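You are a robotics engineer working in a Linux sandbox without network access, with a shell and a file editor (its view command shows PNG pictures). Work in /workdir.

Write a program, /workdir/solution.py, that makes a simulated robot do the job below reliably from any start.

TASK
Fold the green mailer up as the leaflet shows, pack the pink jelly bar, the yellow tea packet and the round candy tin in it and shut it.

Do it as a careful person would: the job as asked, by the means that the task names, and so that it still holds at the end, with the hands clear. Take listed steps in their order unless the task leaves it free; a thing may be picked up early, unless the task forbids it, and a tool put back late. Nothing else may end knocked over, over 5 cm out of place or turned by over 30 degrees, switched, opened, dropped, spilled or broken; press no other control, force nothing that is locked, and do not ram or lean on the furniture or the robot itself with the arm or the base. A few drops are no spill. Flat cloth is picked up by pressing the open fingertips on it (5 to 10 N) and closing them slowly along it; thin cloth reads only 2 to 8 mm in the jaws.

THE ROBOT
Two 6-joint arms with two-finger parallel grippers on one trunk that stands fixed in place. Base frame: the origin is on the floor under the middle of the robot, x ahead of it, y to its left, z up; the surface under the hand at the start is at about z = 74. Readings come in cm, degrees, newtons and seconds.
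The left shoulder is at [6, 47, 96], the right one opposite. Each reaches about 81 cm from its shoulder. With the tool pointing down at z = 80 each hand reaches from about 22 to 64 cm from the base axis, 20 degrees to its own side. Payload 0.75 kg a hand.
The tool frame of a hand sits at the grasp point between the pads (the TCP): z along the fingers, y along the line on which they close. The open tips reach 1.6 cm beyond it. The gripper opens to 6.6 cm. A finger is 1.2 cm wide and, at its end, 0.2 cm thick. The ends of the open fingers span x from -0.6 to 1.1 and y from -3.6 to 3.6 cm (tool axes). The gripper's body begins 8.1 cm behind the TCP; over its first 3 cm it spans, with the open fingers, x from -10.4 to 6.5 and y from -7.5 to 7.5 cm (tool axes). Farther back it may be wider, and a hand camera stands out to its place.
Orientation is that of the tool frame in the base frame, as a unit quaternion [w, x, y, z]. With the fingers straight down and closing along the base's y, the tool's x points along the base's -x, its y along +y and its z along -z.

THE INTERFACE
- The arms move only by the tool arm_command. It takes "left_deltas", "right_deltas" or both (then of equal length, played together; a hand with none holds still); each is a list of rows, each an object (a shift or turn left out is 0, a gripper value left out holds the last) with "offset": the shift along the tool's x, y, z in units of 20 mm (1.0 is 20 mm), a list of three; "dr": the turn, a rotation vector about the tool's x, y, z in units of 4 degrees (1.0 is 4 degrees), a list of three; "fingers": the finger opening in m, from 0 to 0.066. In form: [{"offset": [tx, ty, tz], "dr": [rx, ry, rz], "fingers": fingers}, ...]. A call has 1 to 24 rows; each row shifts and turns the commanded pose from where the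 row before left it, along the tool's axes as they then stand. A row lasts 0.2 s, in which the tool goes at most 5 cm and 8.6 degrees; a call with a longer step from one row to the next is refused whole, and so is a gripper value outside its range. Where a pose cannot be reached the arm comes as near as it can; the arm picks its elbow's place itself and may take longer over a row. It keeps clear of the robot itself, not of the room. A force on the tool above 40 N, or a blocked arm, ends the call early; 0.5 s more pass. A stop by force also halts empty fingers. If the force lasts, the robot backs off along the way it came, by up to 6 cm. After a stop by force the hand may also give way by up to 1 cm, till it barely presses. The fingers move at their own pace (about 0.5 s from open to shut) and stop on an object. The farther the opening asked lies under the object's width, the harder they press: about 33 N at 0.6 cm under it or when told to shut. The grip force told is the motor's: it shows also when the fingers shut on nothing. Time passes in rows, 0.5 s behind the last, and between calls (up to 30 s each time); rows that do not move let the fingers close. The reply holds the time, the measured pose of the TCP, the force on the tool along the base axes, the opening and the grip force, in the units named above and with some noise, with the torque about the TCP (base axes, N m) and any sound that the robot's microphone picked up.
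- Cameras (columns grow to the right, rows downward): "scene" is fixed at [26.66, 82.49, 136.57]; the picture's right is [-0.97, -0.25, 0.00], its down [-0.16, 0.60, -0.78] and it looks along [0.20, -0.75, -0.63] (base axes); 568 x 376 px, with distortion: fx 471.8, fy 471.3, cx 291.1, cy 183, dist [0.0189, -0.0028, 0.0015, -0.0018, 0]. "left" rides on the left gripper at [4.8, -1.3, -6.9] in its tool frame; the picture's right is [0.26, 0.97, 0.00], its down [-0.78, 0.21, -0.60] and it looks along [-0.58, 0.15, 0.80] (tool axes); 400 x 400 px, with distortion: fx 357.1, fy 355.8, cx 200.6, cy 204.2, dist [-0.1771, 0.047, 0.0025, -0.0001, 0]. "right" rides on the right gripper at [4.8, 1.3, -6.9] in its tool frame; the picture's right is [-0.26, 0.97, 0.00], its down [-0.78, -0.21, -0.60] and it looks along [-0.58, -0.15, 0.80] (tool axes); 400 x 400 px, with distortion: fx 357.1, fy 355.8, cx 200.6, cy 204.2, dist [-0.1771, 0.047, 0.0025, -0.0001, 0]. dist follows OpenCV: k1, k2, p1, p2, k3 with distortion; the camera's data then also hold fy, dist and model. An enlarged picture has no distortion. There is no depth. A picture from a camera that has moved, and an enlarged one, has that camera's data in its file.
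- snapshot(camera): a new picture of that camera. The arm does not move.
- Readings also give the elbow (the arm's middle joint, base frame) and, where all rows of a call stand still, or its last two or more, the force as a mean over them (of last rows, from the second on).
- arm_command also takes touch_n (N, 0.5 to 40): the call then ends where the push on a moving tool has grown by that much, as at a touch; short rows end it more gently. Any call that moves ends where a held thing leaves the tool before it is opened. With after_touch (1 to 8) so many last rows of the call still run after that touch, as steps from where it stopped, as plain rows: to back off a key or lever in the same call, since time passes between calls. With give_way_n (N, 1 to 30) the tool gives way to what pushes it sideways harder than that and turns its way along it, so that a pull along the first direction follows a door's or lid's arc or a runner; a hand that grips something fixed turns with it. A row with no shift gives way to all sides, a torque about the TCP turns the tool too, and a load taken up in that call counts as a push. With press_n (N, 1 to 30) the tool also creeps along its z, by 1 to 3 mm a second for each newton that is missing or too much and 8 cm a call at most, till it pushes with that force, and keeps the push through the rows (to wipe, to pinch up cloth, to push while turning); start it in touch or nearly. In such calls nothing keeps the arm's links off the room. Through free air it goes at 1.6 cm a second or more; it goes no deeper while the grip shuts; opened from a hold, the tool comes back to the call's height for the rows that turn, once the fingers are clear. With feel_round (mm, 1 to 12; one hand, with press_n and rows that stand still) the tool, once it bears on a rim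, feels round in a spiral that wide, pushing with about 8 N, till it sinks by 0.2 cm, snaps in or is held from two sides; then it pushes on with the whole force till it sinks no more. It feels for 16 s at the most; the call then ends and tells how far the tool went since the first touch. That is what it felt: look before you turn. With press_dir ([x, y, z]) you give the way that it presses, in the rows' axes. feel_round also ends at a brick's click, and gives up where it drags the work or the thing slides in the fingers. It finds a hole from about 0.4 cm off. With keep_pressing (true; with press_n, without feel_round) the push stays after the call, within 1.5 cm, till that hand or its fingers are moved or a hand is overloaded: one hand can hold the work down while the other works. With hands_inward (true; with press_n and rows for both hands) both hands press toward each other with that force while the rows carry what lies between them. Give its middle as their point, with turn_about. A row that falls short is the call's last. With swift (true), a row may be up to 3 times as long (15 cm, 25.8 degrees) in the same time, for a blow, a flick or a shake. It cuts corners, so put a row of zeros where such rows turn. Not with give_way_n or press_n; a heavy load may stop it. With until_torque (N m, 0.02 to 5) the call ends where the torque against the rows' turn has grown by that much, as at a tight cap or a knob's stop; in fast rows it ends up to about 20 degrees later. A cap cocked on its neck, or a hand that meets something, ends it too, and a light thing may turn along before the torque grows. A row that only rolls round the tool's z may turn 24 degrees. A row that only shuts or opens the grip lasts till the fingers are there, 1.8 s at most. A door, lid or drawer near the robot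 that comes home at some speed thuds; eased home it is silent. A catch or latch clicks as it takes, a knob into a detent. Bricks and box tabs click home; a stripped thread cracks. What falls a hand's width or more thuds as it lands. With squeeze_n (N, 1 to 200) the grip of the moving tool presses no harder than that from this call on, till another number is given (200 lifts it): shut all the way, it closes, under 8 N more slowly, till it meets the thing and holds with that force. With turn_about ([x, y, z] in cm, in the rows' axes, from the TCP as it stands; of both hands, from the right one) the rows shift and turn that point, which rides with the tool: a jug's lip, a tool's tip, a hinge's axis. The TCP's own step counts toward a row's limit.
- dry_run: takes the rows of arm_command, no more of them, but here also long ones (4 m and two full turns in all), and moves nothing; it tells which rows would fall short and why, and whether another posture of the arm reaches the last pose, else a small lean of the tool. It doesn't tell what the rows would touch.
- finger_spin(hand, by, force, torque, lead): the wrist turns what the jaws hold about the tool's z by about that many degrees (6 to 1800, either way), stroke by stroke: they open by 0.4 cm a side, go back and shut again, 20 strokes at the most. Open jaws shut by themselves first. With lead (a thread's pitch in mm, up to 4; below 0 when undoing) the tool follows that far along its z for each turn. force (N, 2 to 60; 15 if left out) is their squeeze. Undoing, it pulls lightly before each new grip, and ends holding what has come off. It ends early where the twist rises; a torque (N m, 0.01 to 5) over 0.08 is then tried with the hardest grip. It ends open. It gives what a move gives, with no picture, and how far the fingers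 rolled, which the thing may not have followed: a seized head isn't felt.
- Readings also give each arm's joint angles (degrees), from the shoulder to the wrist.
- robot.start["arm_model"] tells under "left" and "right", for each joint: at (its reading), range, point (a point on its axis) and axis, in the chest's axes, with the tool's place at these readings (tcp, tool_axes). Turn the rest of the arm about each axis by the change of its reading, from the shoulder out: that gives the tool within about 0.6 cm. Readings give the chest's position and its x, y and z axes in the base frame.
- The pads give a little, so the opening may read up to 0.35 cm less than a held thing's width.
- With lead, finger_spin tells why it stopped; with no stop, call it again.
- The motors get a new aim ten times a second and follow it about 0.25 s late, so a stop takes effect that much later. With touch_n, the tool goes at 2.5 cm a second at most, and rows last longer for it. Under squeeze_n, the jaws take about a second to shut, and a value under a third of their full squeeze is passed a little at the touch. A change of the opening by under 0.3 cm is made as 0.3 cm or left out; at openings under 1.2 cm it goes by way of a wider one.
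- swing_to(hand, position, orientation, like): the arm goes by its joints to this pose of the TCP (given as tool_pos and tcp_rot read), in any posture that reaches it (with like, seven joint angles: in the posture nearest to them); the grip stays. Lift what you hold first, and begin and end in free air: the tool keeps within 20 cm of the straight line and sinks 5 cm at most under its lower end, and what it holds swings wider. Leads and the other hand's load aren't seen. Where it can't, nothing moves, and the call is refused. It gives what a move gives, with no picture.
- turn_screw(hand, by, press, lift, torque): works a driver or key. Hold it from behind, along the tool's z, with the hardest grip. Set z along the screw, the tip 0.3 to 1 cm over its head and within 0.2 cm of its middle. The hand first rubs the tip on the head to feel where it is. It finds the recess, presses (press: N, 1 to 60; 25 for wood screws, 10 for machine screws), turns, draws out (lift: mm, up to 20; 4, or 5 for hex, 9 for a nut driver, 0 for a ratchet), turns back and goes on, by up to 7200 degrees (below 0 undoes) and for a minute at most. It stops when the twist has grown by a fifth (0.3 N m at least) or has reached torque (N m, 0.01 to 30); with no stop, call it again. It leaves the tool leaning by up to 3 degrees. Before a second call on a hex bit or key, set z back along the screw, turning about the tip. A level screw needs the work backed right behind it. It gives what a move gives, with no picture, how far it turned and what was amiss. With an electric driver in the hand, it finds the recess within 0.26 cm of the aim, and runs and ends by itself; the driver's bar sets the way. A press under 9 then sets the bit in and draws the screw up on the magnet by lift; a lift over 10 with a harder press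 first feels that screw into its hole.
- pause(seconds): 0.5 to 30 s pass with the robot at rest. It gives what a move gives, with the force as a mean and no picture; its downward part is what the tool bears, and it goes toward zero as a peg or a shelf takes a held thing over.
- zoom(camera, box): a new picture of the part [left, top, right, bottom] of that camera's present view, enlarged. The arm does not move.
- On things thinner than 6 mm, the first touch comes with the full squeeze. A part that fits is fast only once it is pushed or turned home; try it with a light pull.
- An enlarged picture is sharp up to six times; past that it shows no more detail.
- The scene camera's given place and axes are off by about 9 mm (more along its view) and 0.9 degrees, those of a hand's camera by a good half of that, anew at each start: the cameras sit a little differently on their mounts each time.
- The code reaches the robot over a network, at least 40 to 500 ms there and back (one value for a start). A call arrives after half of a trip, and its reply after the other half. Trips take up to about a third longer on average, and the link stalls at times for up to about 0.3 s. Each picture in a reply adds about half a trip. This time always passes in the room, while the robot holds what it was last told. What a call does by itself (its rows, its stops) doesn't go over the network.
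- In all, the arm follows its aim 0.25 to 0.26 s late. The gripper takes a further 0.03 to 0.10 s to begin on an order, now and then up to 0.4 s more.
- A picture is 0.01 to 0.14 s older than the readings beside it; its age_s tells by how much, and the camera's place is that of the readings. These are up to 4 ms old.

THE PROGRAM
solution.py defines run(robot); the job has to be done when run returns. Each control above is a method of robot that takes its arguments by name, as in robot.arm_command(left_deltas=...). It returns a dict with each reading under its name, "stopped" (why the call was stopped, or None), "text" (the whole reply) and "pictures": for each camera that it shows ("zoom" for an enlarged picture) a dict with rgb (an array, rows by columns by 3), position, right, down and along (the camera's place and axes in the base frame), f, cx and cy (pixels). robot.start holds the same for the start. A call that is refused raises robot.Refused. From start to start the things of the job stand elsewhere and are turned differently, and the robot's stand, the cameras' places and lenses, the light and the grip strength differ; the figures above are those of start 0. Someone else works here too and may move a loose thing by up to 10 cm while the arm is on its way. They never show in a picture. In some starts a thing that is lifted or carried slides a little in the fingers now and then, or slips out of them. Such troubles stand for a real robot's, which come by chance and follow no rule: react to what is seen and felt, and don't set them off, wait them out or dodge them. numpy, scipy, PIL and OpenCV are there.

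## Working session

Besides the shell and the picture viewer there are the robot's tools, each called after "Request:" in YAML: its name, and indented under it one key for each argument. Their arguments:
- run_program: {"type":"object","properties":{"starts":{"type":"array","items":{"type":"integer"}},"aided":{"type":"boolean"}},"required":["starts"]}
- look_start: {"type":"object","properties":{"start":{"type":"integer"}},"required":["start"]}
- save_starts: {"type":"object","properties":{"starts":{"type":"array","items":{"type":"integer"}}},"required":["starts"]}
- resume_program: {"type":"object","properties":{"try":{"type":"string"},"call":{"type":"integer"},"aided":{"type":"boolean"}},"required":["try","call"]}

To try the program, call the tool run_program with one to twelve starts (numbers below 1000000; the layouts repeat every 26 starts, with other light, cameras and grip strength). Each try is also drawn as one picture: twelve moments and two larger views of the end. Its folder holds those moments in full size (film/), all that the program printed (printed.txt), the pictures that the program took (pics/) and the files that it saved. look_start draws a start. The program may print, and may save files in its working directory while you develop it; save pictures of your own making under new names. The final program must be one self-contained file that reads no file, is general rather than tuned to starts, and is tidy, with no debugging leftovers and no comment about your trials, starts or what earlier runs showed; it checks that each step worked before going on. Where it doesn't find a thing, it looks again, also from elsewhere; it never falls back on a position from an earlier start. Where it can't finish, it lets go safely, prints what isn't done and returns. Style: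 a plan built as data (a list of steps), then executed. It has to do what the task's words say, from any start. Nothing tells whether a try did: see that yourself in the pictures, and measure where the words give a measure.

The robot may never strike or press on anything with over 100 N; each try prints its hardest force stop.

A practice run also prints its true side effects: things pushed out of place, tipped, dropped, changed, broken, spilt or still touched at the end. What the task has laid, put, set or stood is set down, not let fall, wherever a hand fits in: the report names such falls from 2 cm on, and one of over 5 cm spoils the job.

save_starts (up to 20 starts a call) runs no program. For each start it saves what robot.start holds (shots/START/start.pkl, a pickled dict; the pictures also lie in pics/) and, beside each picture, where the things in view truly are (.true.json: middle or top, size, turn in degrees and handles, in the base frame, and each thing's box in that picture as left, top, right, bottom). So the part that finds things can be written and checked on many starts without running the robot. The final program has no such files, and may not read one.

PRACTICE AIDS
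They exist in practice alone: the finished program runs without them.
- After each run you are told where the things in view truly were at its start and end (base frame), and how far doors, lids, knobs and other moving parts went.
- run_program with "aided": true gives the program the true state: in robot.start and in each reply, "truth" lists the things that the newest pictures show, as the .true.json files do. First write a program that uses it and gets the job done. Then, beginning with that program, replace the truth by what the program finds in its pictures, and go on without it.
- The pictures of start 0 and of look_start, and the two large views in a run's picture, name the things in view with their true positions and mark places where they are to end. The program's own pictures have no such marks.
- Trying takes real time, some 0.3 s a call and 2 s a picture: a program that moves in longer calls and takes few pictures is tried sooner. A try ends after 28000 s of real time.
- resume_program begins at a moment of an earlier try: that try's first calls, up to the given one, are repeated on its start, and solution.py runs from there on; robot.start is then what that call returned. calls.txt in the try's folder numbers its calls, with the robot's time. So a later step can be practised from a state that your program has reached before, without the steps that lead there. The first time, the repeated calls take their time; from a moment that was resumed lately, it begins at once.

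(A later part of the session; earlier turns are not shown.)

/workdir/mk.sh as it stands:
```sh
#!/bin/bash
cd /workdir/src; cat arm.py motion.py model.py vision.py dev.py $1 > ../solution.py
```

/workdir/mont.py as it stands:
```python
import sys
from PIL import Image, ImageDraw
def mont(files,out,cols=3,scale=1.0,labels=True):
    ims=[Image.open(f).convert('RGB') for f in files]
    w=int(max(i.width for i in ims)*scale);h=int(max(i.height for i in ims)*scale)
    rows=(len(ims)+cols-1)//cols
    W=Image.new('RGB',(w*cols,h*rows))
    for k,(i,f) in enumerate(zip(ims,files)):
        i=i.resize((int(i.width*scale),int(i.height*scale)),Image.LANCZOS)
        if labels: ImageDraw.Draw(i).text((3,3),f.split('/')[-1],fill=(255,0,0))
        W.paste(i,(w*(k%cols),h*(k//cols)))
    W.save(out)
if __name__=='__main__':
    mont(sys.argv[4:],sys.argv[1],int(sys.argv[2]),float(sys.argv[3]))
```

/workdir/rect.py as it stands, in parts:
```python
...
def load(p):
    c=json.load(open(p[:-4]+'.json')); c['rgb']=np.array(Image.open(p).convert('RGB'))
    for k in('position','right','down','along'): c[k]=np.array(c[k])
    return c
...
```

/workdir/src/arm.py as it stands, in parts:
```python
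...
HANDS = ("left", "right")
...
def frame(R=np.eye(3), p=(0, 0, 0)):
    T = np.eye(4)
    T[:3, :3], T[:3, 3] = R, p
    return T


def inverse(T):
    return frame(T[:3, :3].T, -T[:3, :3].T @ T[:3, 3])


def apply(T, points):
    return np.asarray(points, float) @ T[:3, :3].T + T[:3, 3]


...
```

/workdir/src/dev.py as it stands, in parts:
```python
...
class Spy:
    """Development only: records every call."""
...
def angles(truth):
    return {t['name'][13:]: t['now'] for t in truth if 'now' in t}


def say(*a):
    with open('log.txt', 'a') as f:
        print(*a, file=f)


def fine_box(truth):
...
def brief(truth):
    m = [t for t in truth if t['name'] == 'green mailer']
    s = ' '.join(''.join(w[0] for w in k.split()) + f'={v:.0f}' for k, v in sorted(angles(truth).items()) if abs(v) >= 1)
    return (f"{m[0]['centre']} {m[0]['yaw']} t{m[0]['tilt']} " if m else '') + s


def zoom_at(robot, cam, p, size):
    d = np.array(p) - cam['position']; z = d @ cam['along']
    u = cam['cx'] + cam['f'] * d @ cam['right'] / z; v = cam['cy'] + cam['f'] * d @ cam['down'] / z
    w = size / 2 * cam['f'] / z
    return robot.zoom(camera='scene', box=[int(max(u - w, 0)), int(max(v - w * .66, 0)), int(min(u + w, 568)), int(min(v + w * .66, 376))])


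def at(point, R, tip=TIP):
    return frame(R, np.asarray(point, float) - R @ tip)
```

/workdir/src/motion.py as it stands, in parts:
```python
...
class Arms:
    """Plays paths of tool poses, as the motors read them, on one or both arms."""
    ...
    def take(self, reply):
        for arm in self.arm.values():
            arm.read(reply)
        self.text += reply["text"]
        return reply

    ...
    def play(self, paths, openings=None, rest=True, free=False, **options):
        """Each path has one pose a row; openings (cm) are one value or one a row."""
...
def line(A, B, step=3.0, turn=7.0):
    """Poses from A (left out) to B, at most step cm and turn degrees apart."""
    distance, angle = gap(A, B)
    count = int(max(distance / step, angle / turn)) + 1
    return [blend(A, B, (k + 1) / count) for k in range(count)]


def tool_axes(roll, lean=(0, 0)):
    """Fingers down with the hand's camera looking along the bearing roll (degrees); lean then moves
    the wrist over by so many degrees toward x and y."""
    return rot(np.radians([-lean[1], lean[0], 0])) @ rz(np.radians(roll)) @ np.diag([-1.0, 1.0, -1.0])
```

View /workdir/v/a.png

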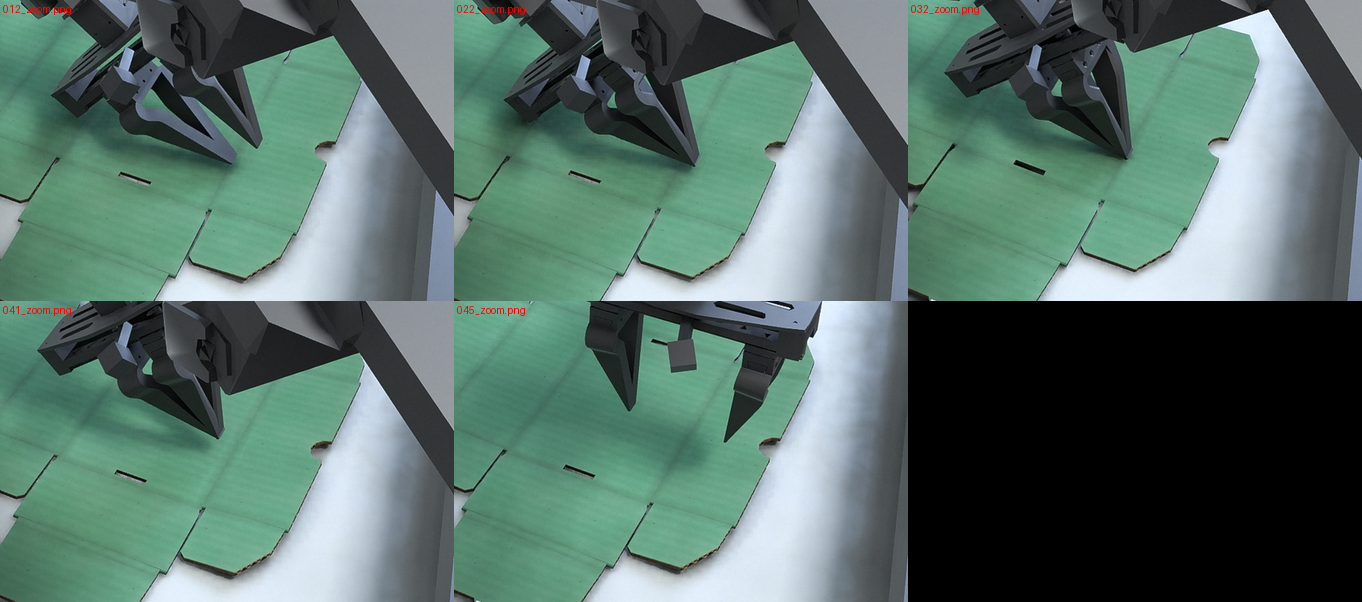

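```bash
cd /workdir && cat >> src/dev.py <<'E'


class Lab:
    """Development only: moves in the mailer's true frame, with saved state for resuming."""
    OFFSETS = {6: ([-0.2, -0.6, 0.6, 0.3, -0.2, 1.9], [-0.1, -0.3, 0.4, 1, -0.6, 2.3]),
               1: ([-0.2, 0.8, -1.1, 0.7, 1.4, -2.0], [-1.6, -0.3, 0.1, 4.8, 0.4, 2.4])}

    def __init__(self, robot, start, resume=None):
        np.set_printoptions(precision=2, suppress=True, linewidth=200)
        self.robot = robot = Spy(robot)
        self.A = A = Arms(robot)
        self.states = {}
        if resume:
            self.states = pickle.load(open(f'/workdir/runs/{resume[0]}/state.pkl', 'rb'))
            self.cam, self.B, arms = self.states[resume[1]]
            robot.n = resume[1]
            for h in HANDS:
                A[h].aim, A[h].way, A[h].trim, A[h].opening, A[h].offset = arms[h]
        else:
            self.cam = {k: v for k, v in robot.start['pictures']['scene'].items() if k != 'rgb'}
            self.B = fine_box(robot.start['truth'])
            for h, o in zip(HANDS, self.OFFSETS.get(start, ([0] * 6, [0] * 6))): A[h].offset = np.radians(o)

    def save(self):
        A = self.A
        self.states[self.robot.n] = (self.cam, self.B, {h: (A[h].aim.copy(), A[h].way.copy(), A[h].trim.copy(), A[h].opening, A[h].offset) for h in HANDS})
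        pickle.dump(self.states, open('state.pkl', 'wb'))

    def box(self):
        self.B = fine_box(self.robot.last['truth']); return self.B

    def log(self, hands, tag=''):
        self.save()
        r = self.robot.last; out = []
        for h in hands:
            w = self.A[h].width / 2; T = inverse(self.B) @ self.A[h].true
            out += [h[0], apply(T, [0.25, w, 1.6]), apply(T, [0.25, -w, 1.6]) if w > .05 else '', f'w{2*w:.2f}/{r[h + "_gripper_force"]:.0f}', np.round(self.A[h].force).astype(int)]
        say(self.robot.n, r['time'], tag, *out, brief(r['truth']))

    def go(self, poses, opening=None, step=1.0, turn=7, tag='', **kw):
        paths = {}
        for h, ps in poses.items():
            cur = self.A[h].true if kw.pop('from_true', True) else self.goal[h]; paths[h] = []
            for T in ps:
                T = self.B @ T; paths[h] += line(cur, T, step, turn); cur = T
        self.A.play(paths, opening, **kw)
        self.log(list(poses), tag)

    def rows(self, poses, opening=None, tag='', **kw):
        self.A.play({h: [self.B @ T for T in ps] for h, ps in poses.items()}, opening, **kw)
        self.log(list(poses), tag)

    def grip(self, h, w, n=1, **kw):
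        self.A[h].opening = w
        self.A.take(self.robot.arm_command(**{h + '_deltas': [{'fingers': w / 100}] * n}, **kw)); self.log([h], 'grip')

    def swing(self, h, T):
        self.A.swing(h, self.B @ T); self.log([h], 'swing')

    def zoom(self, p, size=30):
        r = zoom_at(self.robot, self.cam, apply(self.B, p), size); self.save()
        return r
E
cat > src/x_6.py <<'E'
def run(robot):
    L = Lab(robot, 6); h = 'left'; A = L.A
    def P(d, tau, w, z): return at([-5.15 + d, 3.5, z], tool_axes(-90, (tau, 0)), np.array([0.25, w / 2 + 0.2, 1.6]))
    L.swing(h, P(9, 0, 6.6, 3))
    L.go({h: [P(9, 0, 6.6, 1.3), P(9, 0, 6.6, -0.3)]}, step=0.8)
    L.go({h: [frame(p=(4, 2.5, 0)) @ P(9, 0, 6.6, -0.3), frame(p=(3.5, 2.2, 0)) @ P(9, 0, 6.6, 1.5)]}, step=0.8)
    L.box()
    L.go({h: [P(0.75, -2, 6.6, 1.5)]}, step=2)
    L.go({h: [P(0.75, -2, 6.6, -0.7)]}, step=0.6)
    L.grip(h, 0, squeeze_n=3)
    w = A[h].width
    for t in range(2, 57, 5):
        L.rows({h: [P(0.75 - (6.6 - w) / 2, t - 2.5, w, -0.7), P(0.75 - (6.6 - w) / 2, t, w, -0.7)]}, tag=t, rest=False)
        if t in (12, 22): L.zoom([-8, 3.5, 1], 12)
        if A[h].width < 4.5: break
    L.zoom([-8, 3.5, 1], 16)
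E
./mk.sh x_6.py
```

```text
(no output)
```

Request:
run_program:
  starts: [6]
  aided: true

```text
start 6: the program ran to its end; ended at 24 s after 12 calls; force stops 0; side effects: gift front is still touched; picture: runs/013_start6/film.png
truly, at the start (base frame, cm): green mailer middle [32.1, 3.1, 74.1], turned -98.0 degrees; pink jelly bar middle [38.9, -23.8, 75.8], turned -78.0 degrees; green mailer inside top [32.5, 3.0, 74.3], turned -98.0 degrees; yellow tea packet middle [46.3, -22.3, 75.8], turned -78.0 degrees; round candy tin middle [30.6, -25.5, 75.8], turned -78.0 degrees; preserves board middle [38.3, -24.0, 74.4], turned -78.0 degrees; green mailer back wall middle [40.1, 2.0, 74.1], turned to -0.0 degrees (shut 90.0, open 0.0); green mailer left back ear middle [41.3, 12.1, 74.1], turned to 0.0 degrees (shut 90.0, open 0.0); green mailer front wall middle [24.2, 4.2, 74.1], turned to -0.0 degrees (shut 90.0, open 0.0); green mailer left outer wall middle [33.6, 14.2, 74.1], turned to -0.0 degrees (shut 90.0, open 0.0); green mailer right inner wall middle [29.7, -14.4, 74.1], turned to -0.0 degrees (shut 90.0, open 0.0); green mailer right back ear middle [38.5, -8.1, 74.1], turned to 0.0 degrees (shut 90.0, open 0.0); green mailer right outer wall middle [30.6, -8.1, 74.1], turned to -0.0 degrees (shut 90.0, open 0.0); green mailer lid middle [47.9, 0.9, 74.1], turned to -0.0 degrees (shut 90.0, open 0.0); green mailer left wall top middle [34.1, 17.4, 74.1], turned to -0.0 degrees (shut 90.0, open 0.0); green mailer left front ear middle [25.7, 14.3, 74.1], turned to -0.0 degrees (shut 90.0, open 0.0)
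truly, at the end (base frame, cm): green mailer middle [33.4, 4.3, 74.2], turned -99.0 degrees; pink jelly bar middle [38.9, -23.8, 75.8], turned -78.0 degrees; green mailer inside top [33.8, 4.2, 74.3], turned -99.0 degrees; yellow tea packet middle [46.3, -22.3, 75.8], turned -78.0 degrees; round candy tin middle [30.6, -25.5, 75.8], turned -78.0 degrees; green mailer front wall middle [25.5, 5.5, 74.2], turned to 0.2 degrees (shut 90.0, open 0.0); green mailer left front ear middle [27.1, 15.6, 74.2], turned to 0.0 degrees (shut 90.0, open 0.0); green mailer left outer wall middle [35.1, 15.4, 74.2], turned to 0.0 degrees (shut 90.0, open 0.0); green mailer left wall top middle [35.6, 18.6, 74.2], turned to 0.0 degrees (shut 90.0, open 0.0); green mailer right front ear middle [24.0, -4.6, 74.2], turned to 0.0 degrees (shut 90.0, open 0.0); green mailer back wall middle [41.4, 3.1, 74.2], turned to -0.0 degrees (shut 90.0, open 0.0); green mailer left back ear middle [42.7, 13.2, 74.2], turned to 0.0 degrees (shut 90.0, open 0.0); green mailer right outer wall middle [31.7, -6.8, 74.2], turned to 0.1 degrees (shut 90.0, open 0.0); green mailer left inner wall middle [36.0, 21.7, 74.2], turned to 0.0 degrees (shut 90.0, open 0.0); green mailer right back ear middle [39.7, -7.0, 74.2], turned to 0.3 degrees (shut 90.0, open 0.0); green mailer lid middle [49.1, 1.9, 74.2], turned to 0.0 degrees (shut 90.0, open 0.0)
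truly, parts that move: green mailer back wall turns from 90 (shut) to 0 (open) degrees: -0 at the start, -0 to -0 on the way, -0 at the end; green mailer left back ear turns from 90 (shut) to 0 (open) degrees: 0 at the start, 0 to 0 on the way, 0 at the end; green mailer front wall turns from 90 (shut) to 0 (open) degrees: -0 at the start, -0 to 9.7 on the way, 0.2 at the end; green mailer left outer wall turns from 90 (shut) to 0 (open) degrees: -0 at the start, -0 to 0.1 on the way, 0 at the end; green mailer right inner wall turns from 90 (shut) to 0 (open) degrees: -0 at the start, -0 to -0 on the way, -0 at the end; green mailer right back ear turns from 90 (shut) to 0 (open) degrees: 0 at the start, 0 to 0.3 on the way, 0.3 at the end; green mailer right outer wall turns from 90 (shut) to 0 (open) degrees: -0 at the start, -0 to 0.1 on the way, 0.1 at the end; green mailer lid turns from 90 (shut) to 0 (open) degrees: -0 at the start, -0 to -0 on the way, 0 at the end
```

```bash
cd /workdir && cat runs/013_start6/log.txt | cut -c1-200; python3 mont.py v/a.png 3 0.9 runs/013_start6/pics/*zoom.png
```

```text
1 2.1 swing l [3.54 3.62 2.99] [-3.05  3.83  3.01] w6.59/0 [ 2 -4  4] [32.1, 3.1, 74.1] -98.0 t0 
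2 4.6  l [3.81 3.24 0.5 ] [-2.76  3.19  0.45] w6.57/0 [-6  7 12] [32.2, 3.0, 74.1] -98.0 t0 
3 7.7  l [7.06 5.84 1.13] [0.47 5.83 1.15] w6.59/0 [ 2 -2 -4] [34.7, 4.1, 74.1] -100.0 t0 
4 10.0  l [-4.73  3.6   1.2 ] [-11.32   3.63   0.99] w6.59/0 [ 0 -1 -5] [34.7, 4.1, 74.1] -100.0 t0 
5 12.1  l [-4.37  3.34  0.45] [-10.95   3.34   0.13] w6.59/0 [-10  17  18] [34.8, 4.0, 74.1] -100.0 t0 
6 17.9 grip l [-4.36  3.28  0.47] [-10.84   3.29   0.15] w6.49/4 [-3  6 19] [34.8, 4.0, 74.1] -100.0 t0 
7 19.0 2 l [-4.29  3.21  0.47] [-10.76   3.18   0.6 ] w6.47/3 [-9 17 19] [34.9, 3.9, 74.1] -99.0 t0 fw=4
8 20.0 7 l [-4.27  3.18  0.49] [-10.69   3.16   1.15] w6.45/2 [-9 13 18] [34.9, 3.9, 74.1] -99.0 t0 fw=10
9 21.7 12 l [-4.54  3.17  0.5 ] [-9.49  3.18  1.46] w5.04/0 [-4 10 13] [34.7, 3.9, 74.1] -99.0 t0 
11 23.5 17 l [-5.91  3.32  0.52] [-8.35  3.32  1.22] w2.54/0 [-4  8  9] [33.6, 4.2, 74.2] -99.0 t0 
```

View /workdir/v/a.png

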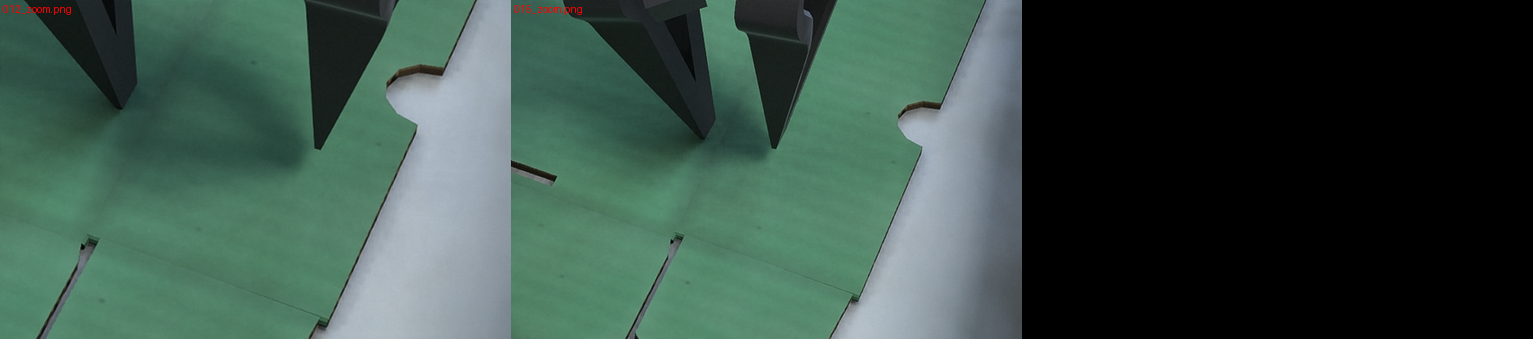

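```bash
cd /workdir && cat > src/x_6.py <<'E'
def run(robot):
    L = Lab(robot, 6, ('013_start6', 5)); h = 'left'; A = L.A
    def P(d, tau, w, z): return at([-5.15 + d, 3.5, z], tool_axes(-90, (tau, 0)), np.array([0.25, w / 2 + 0.2, 1.6]))
    for sq, z in ((6, -0.7), (9, -1.2), (13, -1.8)):
        L.go({h: [P(0.75, -2, 6.6, z)]}, step=0.6)
        L.grip(h, 5, squeeze_n=sq)
        w = A[h].width
        for t in range(2, 57, 5):
            L.rows({h: [P(0.75 - (6.6 - w) / 2, t - 2.5, w, z), P(0.75 - (6.6 - w) / 2, t, w, z)]}, tag=t, rest=False)
            if A[h].width < 5.3: break
        else:
            break
        L.go({h: [P(0.75, t, 6.6, 1.5), P(0.75, -2, 6.6, 1.5)]}, {h: 6.6}, step=2)
        L.box()
        if angles(L.robot.last['truth']).get('front wall', 0) > 4: break
        L.go({h: [P(0.75, -2, 6.6, 1.5)]}, step=2)
    L.zoom([-8, 3.5, 1], 16)
E
./mk.sh x_6.py
```

```text
(no output)
```

Request:
resume_program:
  try: "013_start6"
  call: 5
  aided: true

```text
start 6: the program ran to its end; ended at 51 s after 23 calls; force stops 0; side effects: gift is still touched; gift front is still touched; picture: runs/014_start6/film.png
truly, at the start (base frame, cm): green mailer middle [32.1, 3.1, 74.1], turned -98.0 degrees; pink jelly bar middle [38.9, -23.8, 75.8], turned -78.0 degrees; green mailer inside top [32.5, 3.0, 74.3], turned -98.0 degrees; yellow tea packet middle [46.3, -22.3, 75.8], turned -78.0 degrees; round candy tin middle [30.6, -25.5, 75.8], turned -78.0 degrees; preserves board middle [38.3, -24.0, 74.4], turned -78.0 degrees; green mailer back wall middle [40.1, 2.0, 74.1], turned to -0.0 degrees (shut 90.0, open 0.0); green mailer left back ear middle [41.3, 12.1, 74.1], turned to 0.0 degrees (shut 90.0, open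 0.0); green mailer front wall middle [24.2, 4.2, 74.1], turned to -0.0 degrees (shut 90.0, open 0.0); green mailer left outer wall middle [33.6, 14.2, 74.1], turned to -0.0 degrees (shut 90.0, open 0.0); green mailer right inner wall middle [29.7, -14.4, 74.1], turned to -0.0 degrees (shut 90.0, open 0.0); green mailer right back ear middle [38.5, -8.1, 74.1], turned to 0.0 degrees (shut 90.0, open 0.0); green mailer right outer wall middle [30.6, -8.1, 74.1], turned to -0.0 degrees (shut 90.0, open 0.0); green mailer lid middle [47.9, 0.9, 74.1], turned to -0.0 degrees (shut 90.0, open 0.0); green mailer left wall top middle [34.1, 17.4, 74.1], turned to -0.0 degrees (shut 90.0, open 0.0); green mailer left front ear middle [25.7, 14.3, 74.1], turned to -0.0 degrees (shut 90.0, open 0.0)
truly, at the end (base frame, cm): green mailer middle [35.2, 3.3, 74.1], turned -99.0 degrees; pink jelly bar middle [38.9, -23.8, 75.8], turned -78.0 degrees; green mailer inside top [35.6, 3.3, 74.3], turned -99.0 degrees; yellow tea packet middle [46.3, -22.3, 75.8], turned -78.0 degrees; round candy tin middle [30.6, -25.5, 75.8], turned -78.0 degrees; green mailer front wall middle [28.6, 4.4, 76.5], turned to 56.8 degrees (shut 90.0, open 0.0); green mailer left front ear middle [30.3, 14.5, 76.5], turned to 0.0 degrees (shut 90.0, open 0.0); green mailer left outer wall middle [37.0, 14.4, 74.2], turned to 0.2 degrees (shut 90.0, open 0.0); green mailer left wall top middle [37.6, 17.6, 74.2], turned to -0.0 degrees (shut 90.0, open 0.0); green mailer right front ear middle [27.0, -5.7, 76.5], turned to -0.0 degrees (shut 90.0, open 0.0); green mailer back wall middle [43.2, 2.0, 74.2], turned to -0.0 degrees (shut 90.0, open 0.0); green mailer left back ear middle [44.7, 12.2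, 74.2], turned to 0.0 degrees (shut 90.0, open 0.0); green mailer left inner wall middle [38.1, 20.7, 74.2], turned to -0.0 degrees (shut 90.0, open 0.0); green mailer right outer wall middle [33.4, -7.8, 74.2], turned to 0.3 degrees (shut 90.0, open 0.0); green mailer right back ear middle [41.4, -8.0, 74.2], turned to 0.4 degrees (shut 90.0, open 0.0); green mailer right inner wall middle [32.4, -14.1, 74.2], turned to -0.0 degrees (shut 90.0, open 0.0)
truly, parts that move: green mailer back wall turns from 90 (shut) to 0 (open) degrees: -0 at the start, -0 to -0 on the way, -0 at the end; green mailer left back ear turns from 90 (shut) to 0 (open) degrees: 0 at the start, 0 to 0 on the way, 0 at the end; green mailer front wall turns from 90 (shut) to 0 (open) degrees: -0 at the start, -0 to 56.8 on the way, 56.8 at the end; green mailer left outer wall turns from 90 (shut) to 0 (open) degrees: -0 at the start, -0 to 0.2 on the way, 0.2 at the end; green mailer right inner wall turns from 90 (shut) to 0 (open) degrees: -0 at the start, -0 to -0 on the way, -0 at the end; green mailer right back ear turns from 90 (shut) to 0 (open) degrees: 0 at the start, 0 to 0.4 on the way, 0.4 at the end; green mailer right outer wall turns from 90 (shut) to 0 (open) degrees: -0 at the start, -0 to 0.6 on the way, 0.3 at the end; green mailer lid turns from 90 (shut) to 0 (open) degrees: -0 at the start, -0 to -0 on the way, -0 at the end
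```

```bash
cd /workdir && d=$(ls -d runs/*_start* | tail -1); echo $d; cat $d/log.txt | cut -c1-200; cat $d/calls.txt | head -8
```

```text
runs/014_start6
6 13.9  l [-4.34  3.31  0.48] [-10.92   3.31   0.16] w6.59/0 [-7 12 21] [34.8, 4.0, 74.1] -100.0 t0 
7 19.6 grip l [-4.32  3.26  0.48] [-10.82   3.26   0.16] w6.51/6 [-6 10 18] [34.9, 3.9, 74.1] -100.0 t0 
8 20.7 2 l [-4.27  3.2   0.47] [-10.76   3.18   0.59] w6.49/6 [-10  16  21] [34.9, 3.9, 74.1] -99.0 t0 fw=4
9 21.8 7 l [-4.27  3.17  0.47] [-10.71   3.14   1.13] w6.47/5 [-9 14 18] [34.9, 3.9, 74.1] -99.0 t0 fw=10
10 23.1 12 l [-4.26  3.18  0.5 ] [-10.57   3.14   1.72] w6.43/4 [-10  13  17] [34.9, 3.9, 74.1] -99.0 t0 fw=16
11 24.1 17 l [-4.25  3.18  0.52] [-10.43   3.15   2.28] w6.43/4 [-10  14  18] [34.9, 3.9, 74.1] -99.0 t0 fw=20
12 25.3 22 l [-4.58  3.18  0.55] [-9.24  3.19  2.31] w4.98/0 [-6 10 12] [34.7, 3.9, 74.1] -99.0 t0 fw=3
13 27.6  l [-4.7   3.62  1.1 ] [-11.26   3.63   0.89] w6.57/0 [ 1 -2 -7] [34.8, 3.9, 74.2] -99.0 t0 fw=3
14 29.1  l [-4.64  3.67  1.36] [-11.2    3.64   1.14] w6.57/0 [-1  2 -4] [34.8, 3.9, 74.2] -99.0 t0 fw=3
15 31.5  l [-4.08  3.13  0.48] [-10.66   3.12   0.15] w6.59/1 [-4  8 28] [35.3, 3.4, 74.1] -99.0 t0 fw=3
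16 37.2 grip l [-4.18  3.09  0.46] [-10.66   3.11   0.14] w6.49/6 [-4  8 27] [35.2, 3.4, 74.1] -99.0 t0 fw=3
17 38.8 2 l [-4.1   3.    0.48] [-10.48   2.97   0.55] w6.38/9 [-10  16  25] [35.3, 3.3, 74.1] -99.0 t0 fw=7
18 39.9 7 l [-4.08  2.97  0.5 ] [-10.41   2.93   1.13] w6.36/8 [-10  16  22] [35.3, 3.3, 74.1] -99.0 t0 fw=13
19 41.0 12 l [-4.08  2.99  0.5 ] [-10.31   2.95   1.68] w6.34/6 [-10  14  21] [35.3, 3.3, 74.1] -99.0 t0 fw=18
20 42.0 17 l [-4.1   2.97  0.5 ] [-10.17   2.94   2.19] w6.30/6 [-9 13 20] [35.3, 3.3, 74.1] -99.0 t0 fw=24
21 43.6 22 l [-4.07  2.97  0.52] [-9.93  2.94  2.73] w6.26/8 [-10  12  20] [35.3, 3.3, 74.1] -99.0 t0 fw=29
22 44.8 27 l [-4.12  2.98  0.53] [-9.68  2.96  3.19] w6.17/6 [-9 10 20] [35.3, 3.3, 74.1] -99.0 t0 fw=35
23 46.4 32 l [-4.79  2.91  0.54] [-9.52  2.95  3.46] w5.56/6 [-8  8 19] [35.3, 3.3, 74.1] -99.0 t0 fw=38
24 47.5 37 l [-4.75  2.88  0.44] [-9.28  2.91  3.78] w5.63/7 [-11  11  18] [35.3, 3.3, 74.1] -99.0 t0 fw=42
25 48.6 42 l [-4.74  2.89  0.48] [-8.98  2.92  4.16] w5.61/7 [-11   8  17] [35.3, 3.3, 74.1] -99.0 t0 fw=47
26 49.7 47 l [-4.75  2.85  0.52] [-8.63  2.89  4.55] w5.59/7 [-12   9  16] [35.3, 3.3, 74.1] -99.0 t0 fw=52
27 50.8 52 l [-4.71  2.88  0.54] [-8.2   2.92  4.87] w5.56/6 [-15   9  17] [35.2, 3.3, 74.1] -99.0 t0 fw=57
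1 2.1 s swing_to
2 4.6 s arm_command
3 7.7 s arm_command
4 10.0 s arm_command
5 12.1 s arm_command
6 13.9 s arm_command
7 19.6 s arm_command
8 20.7 s arm_command
```

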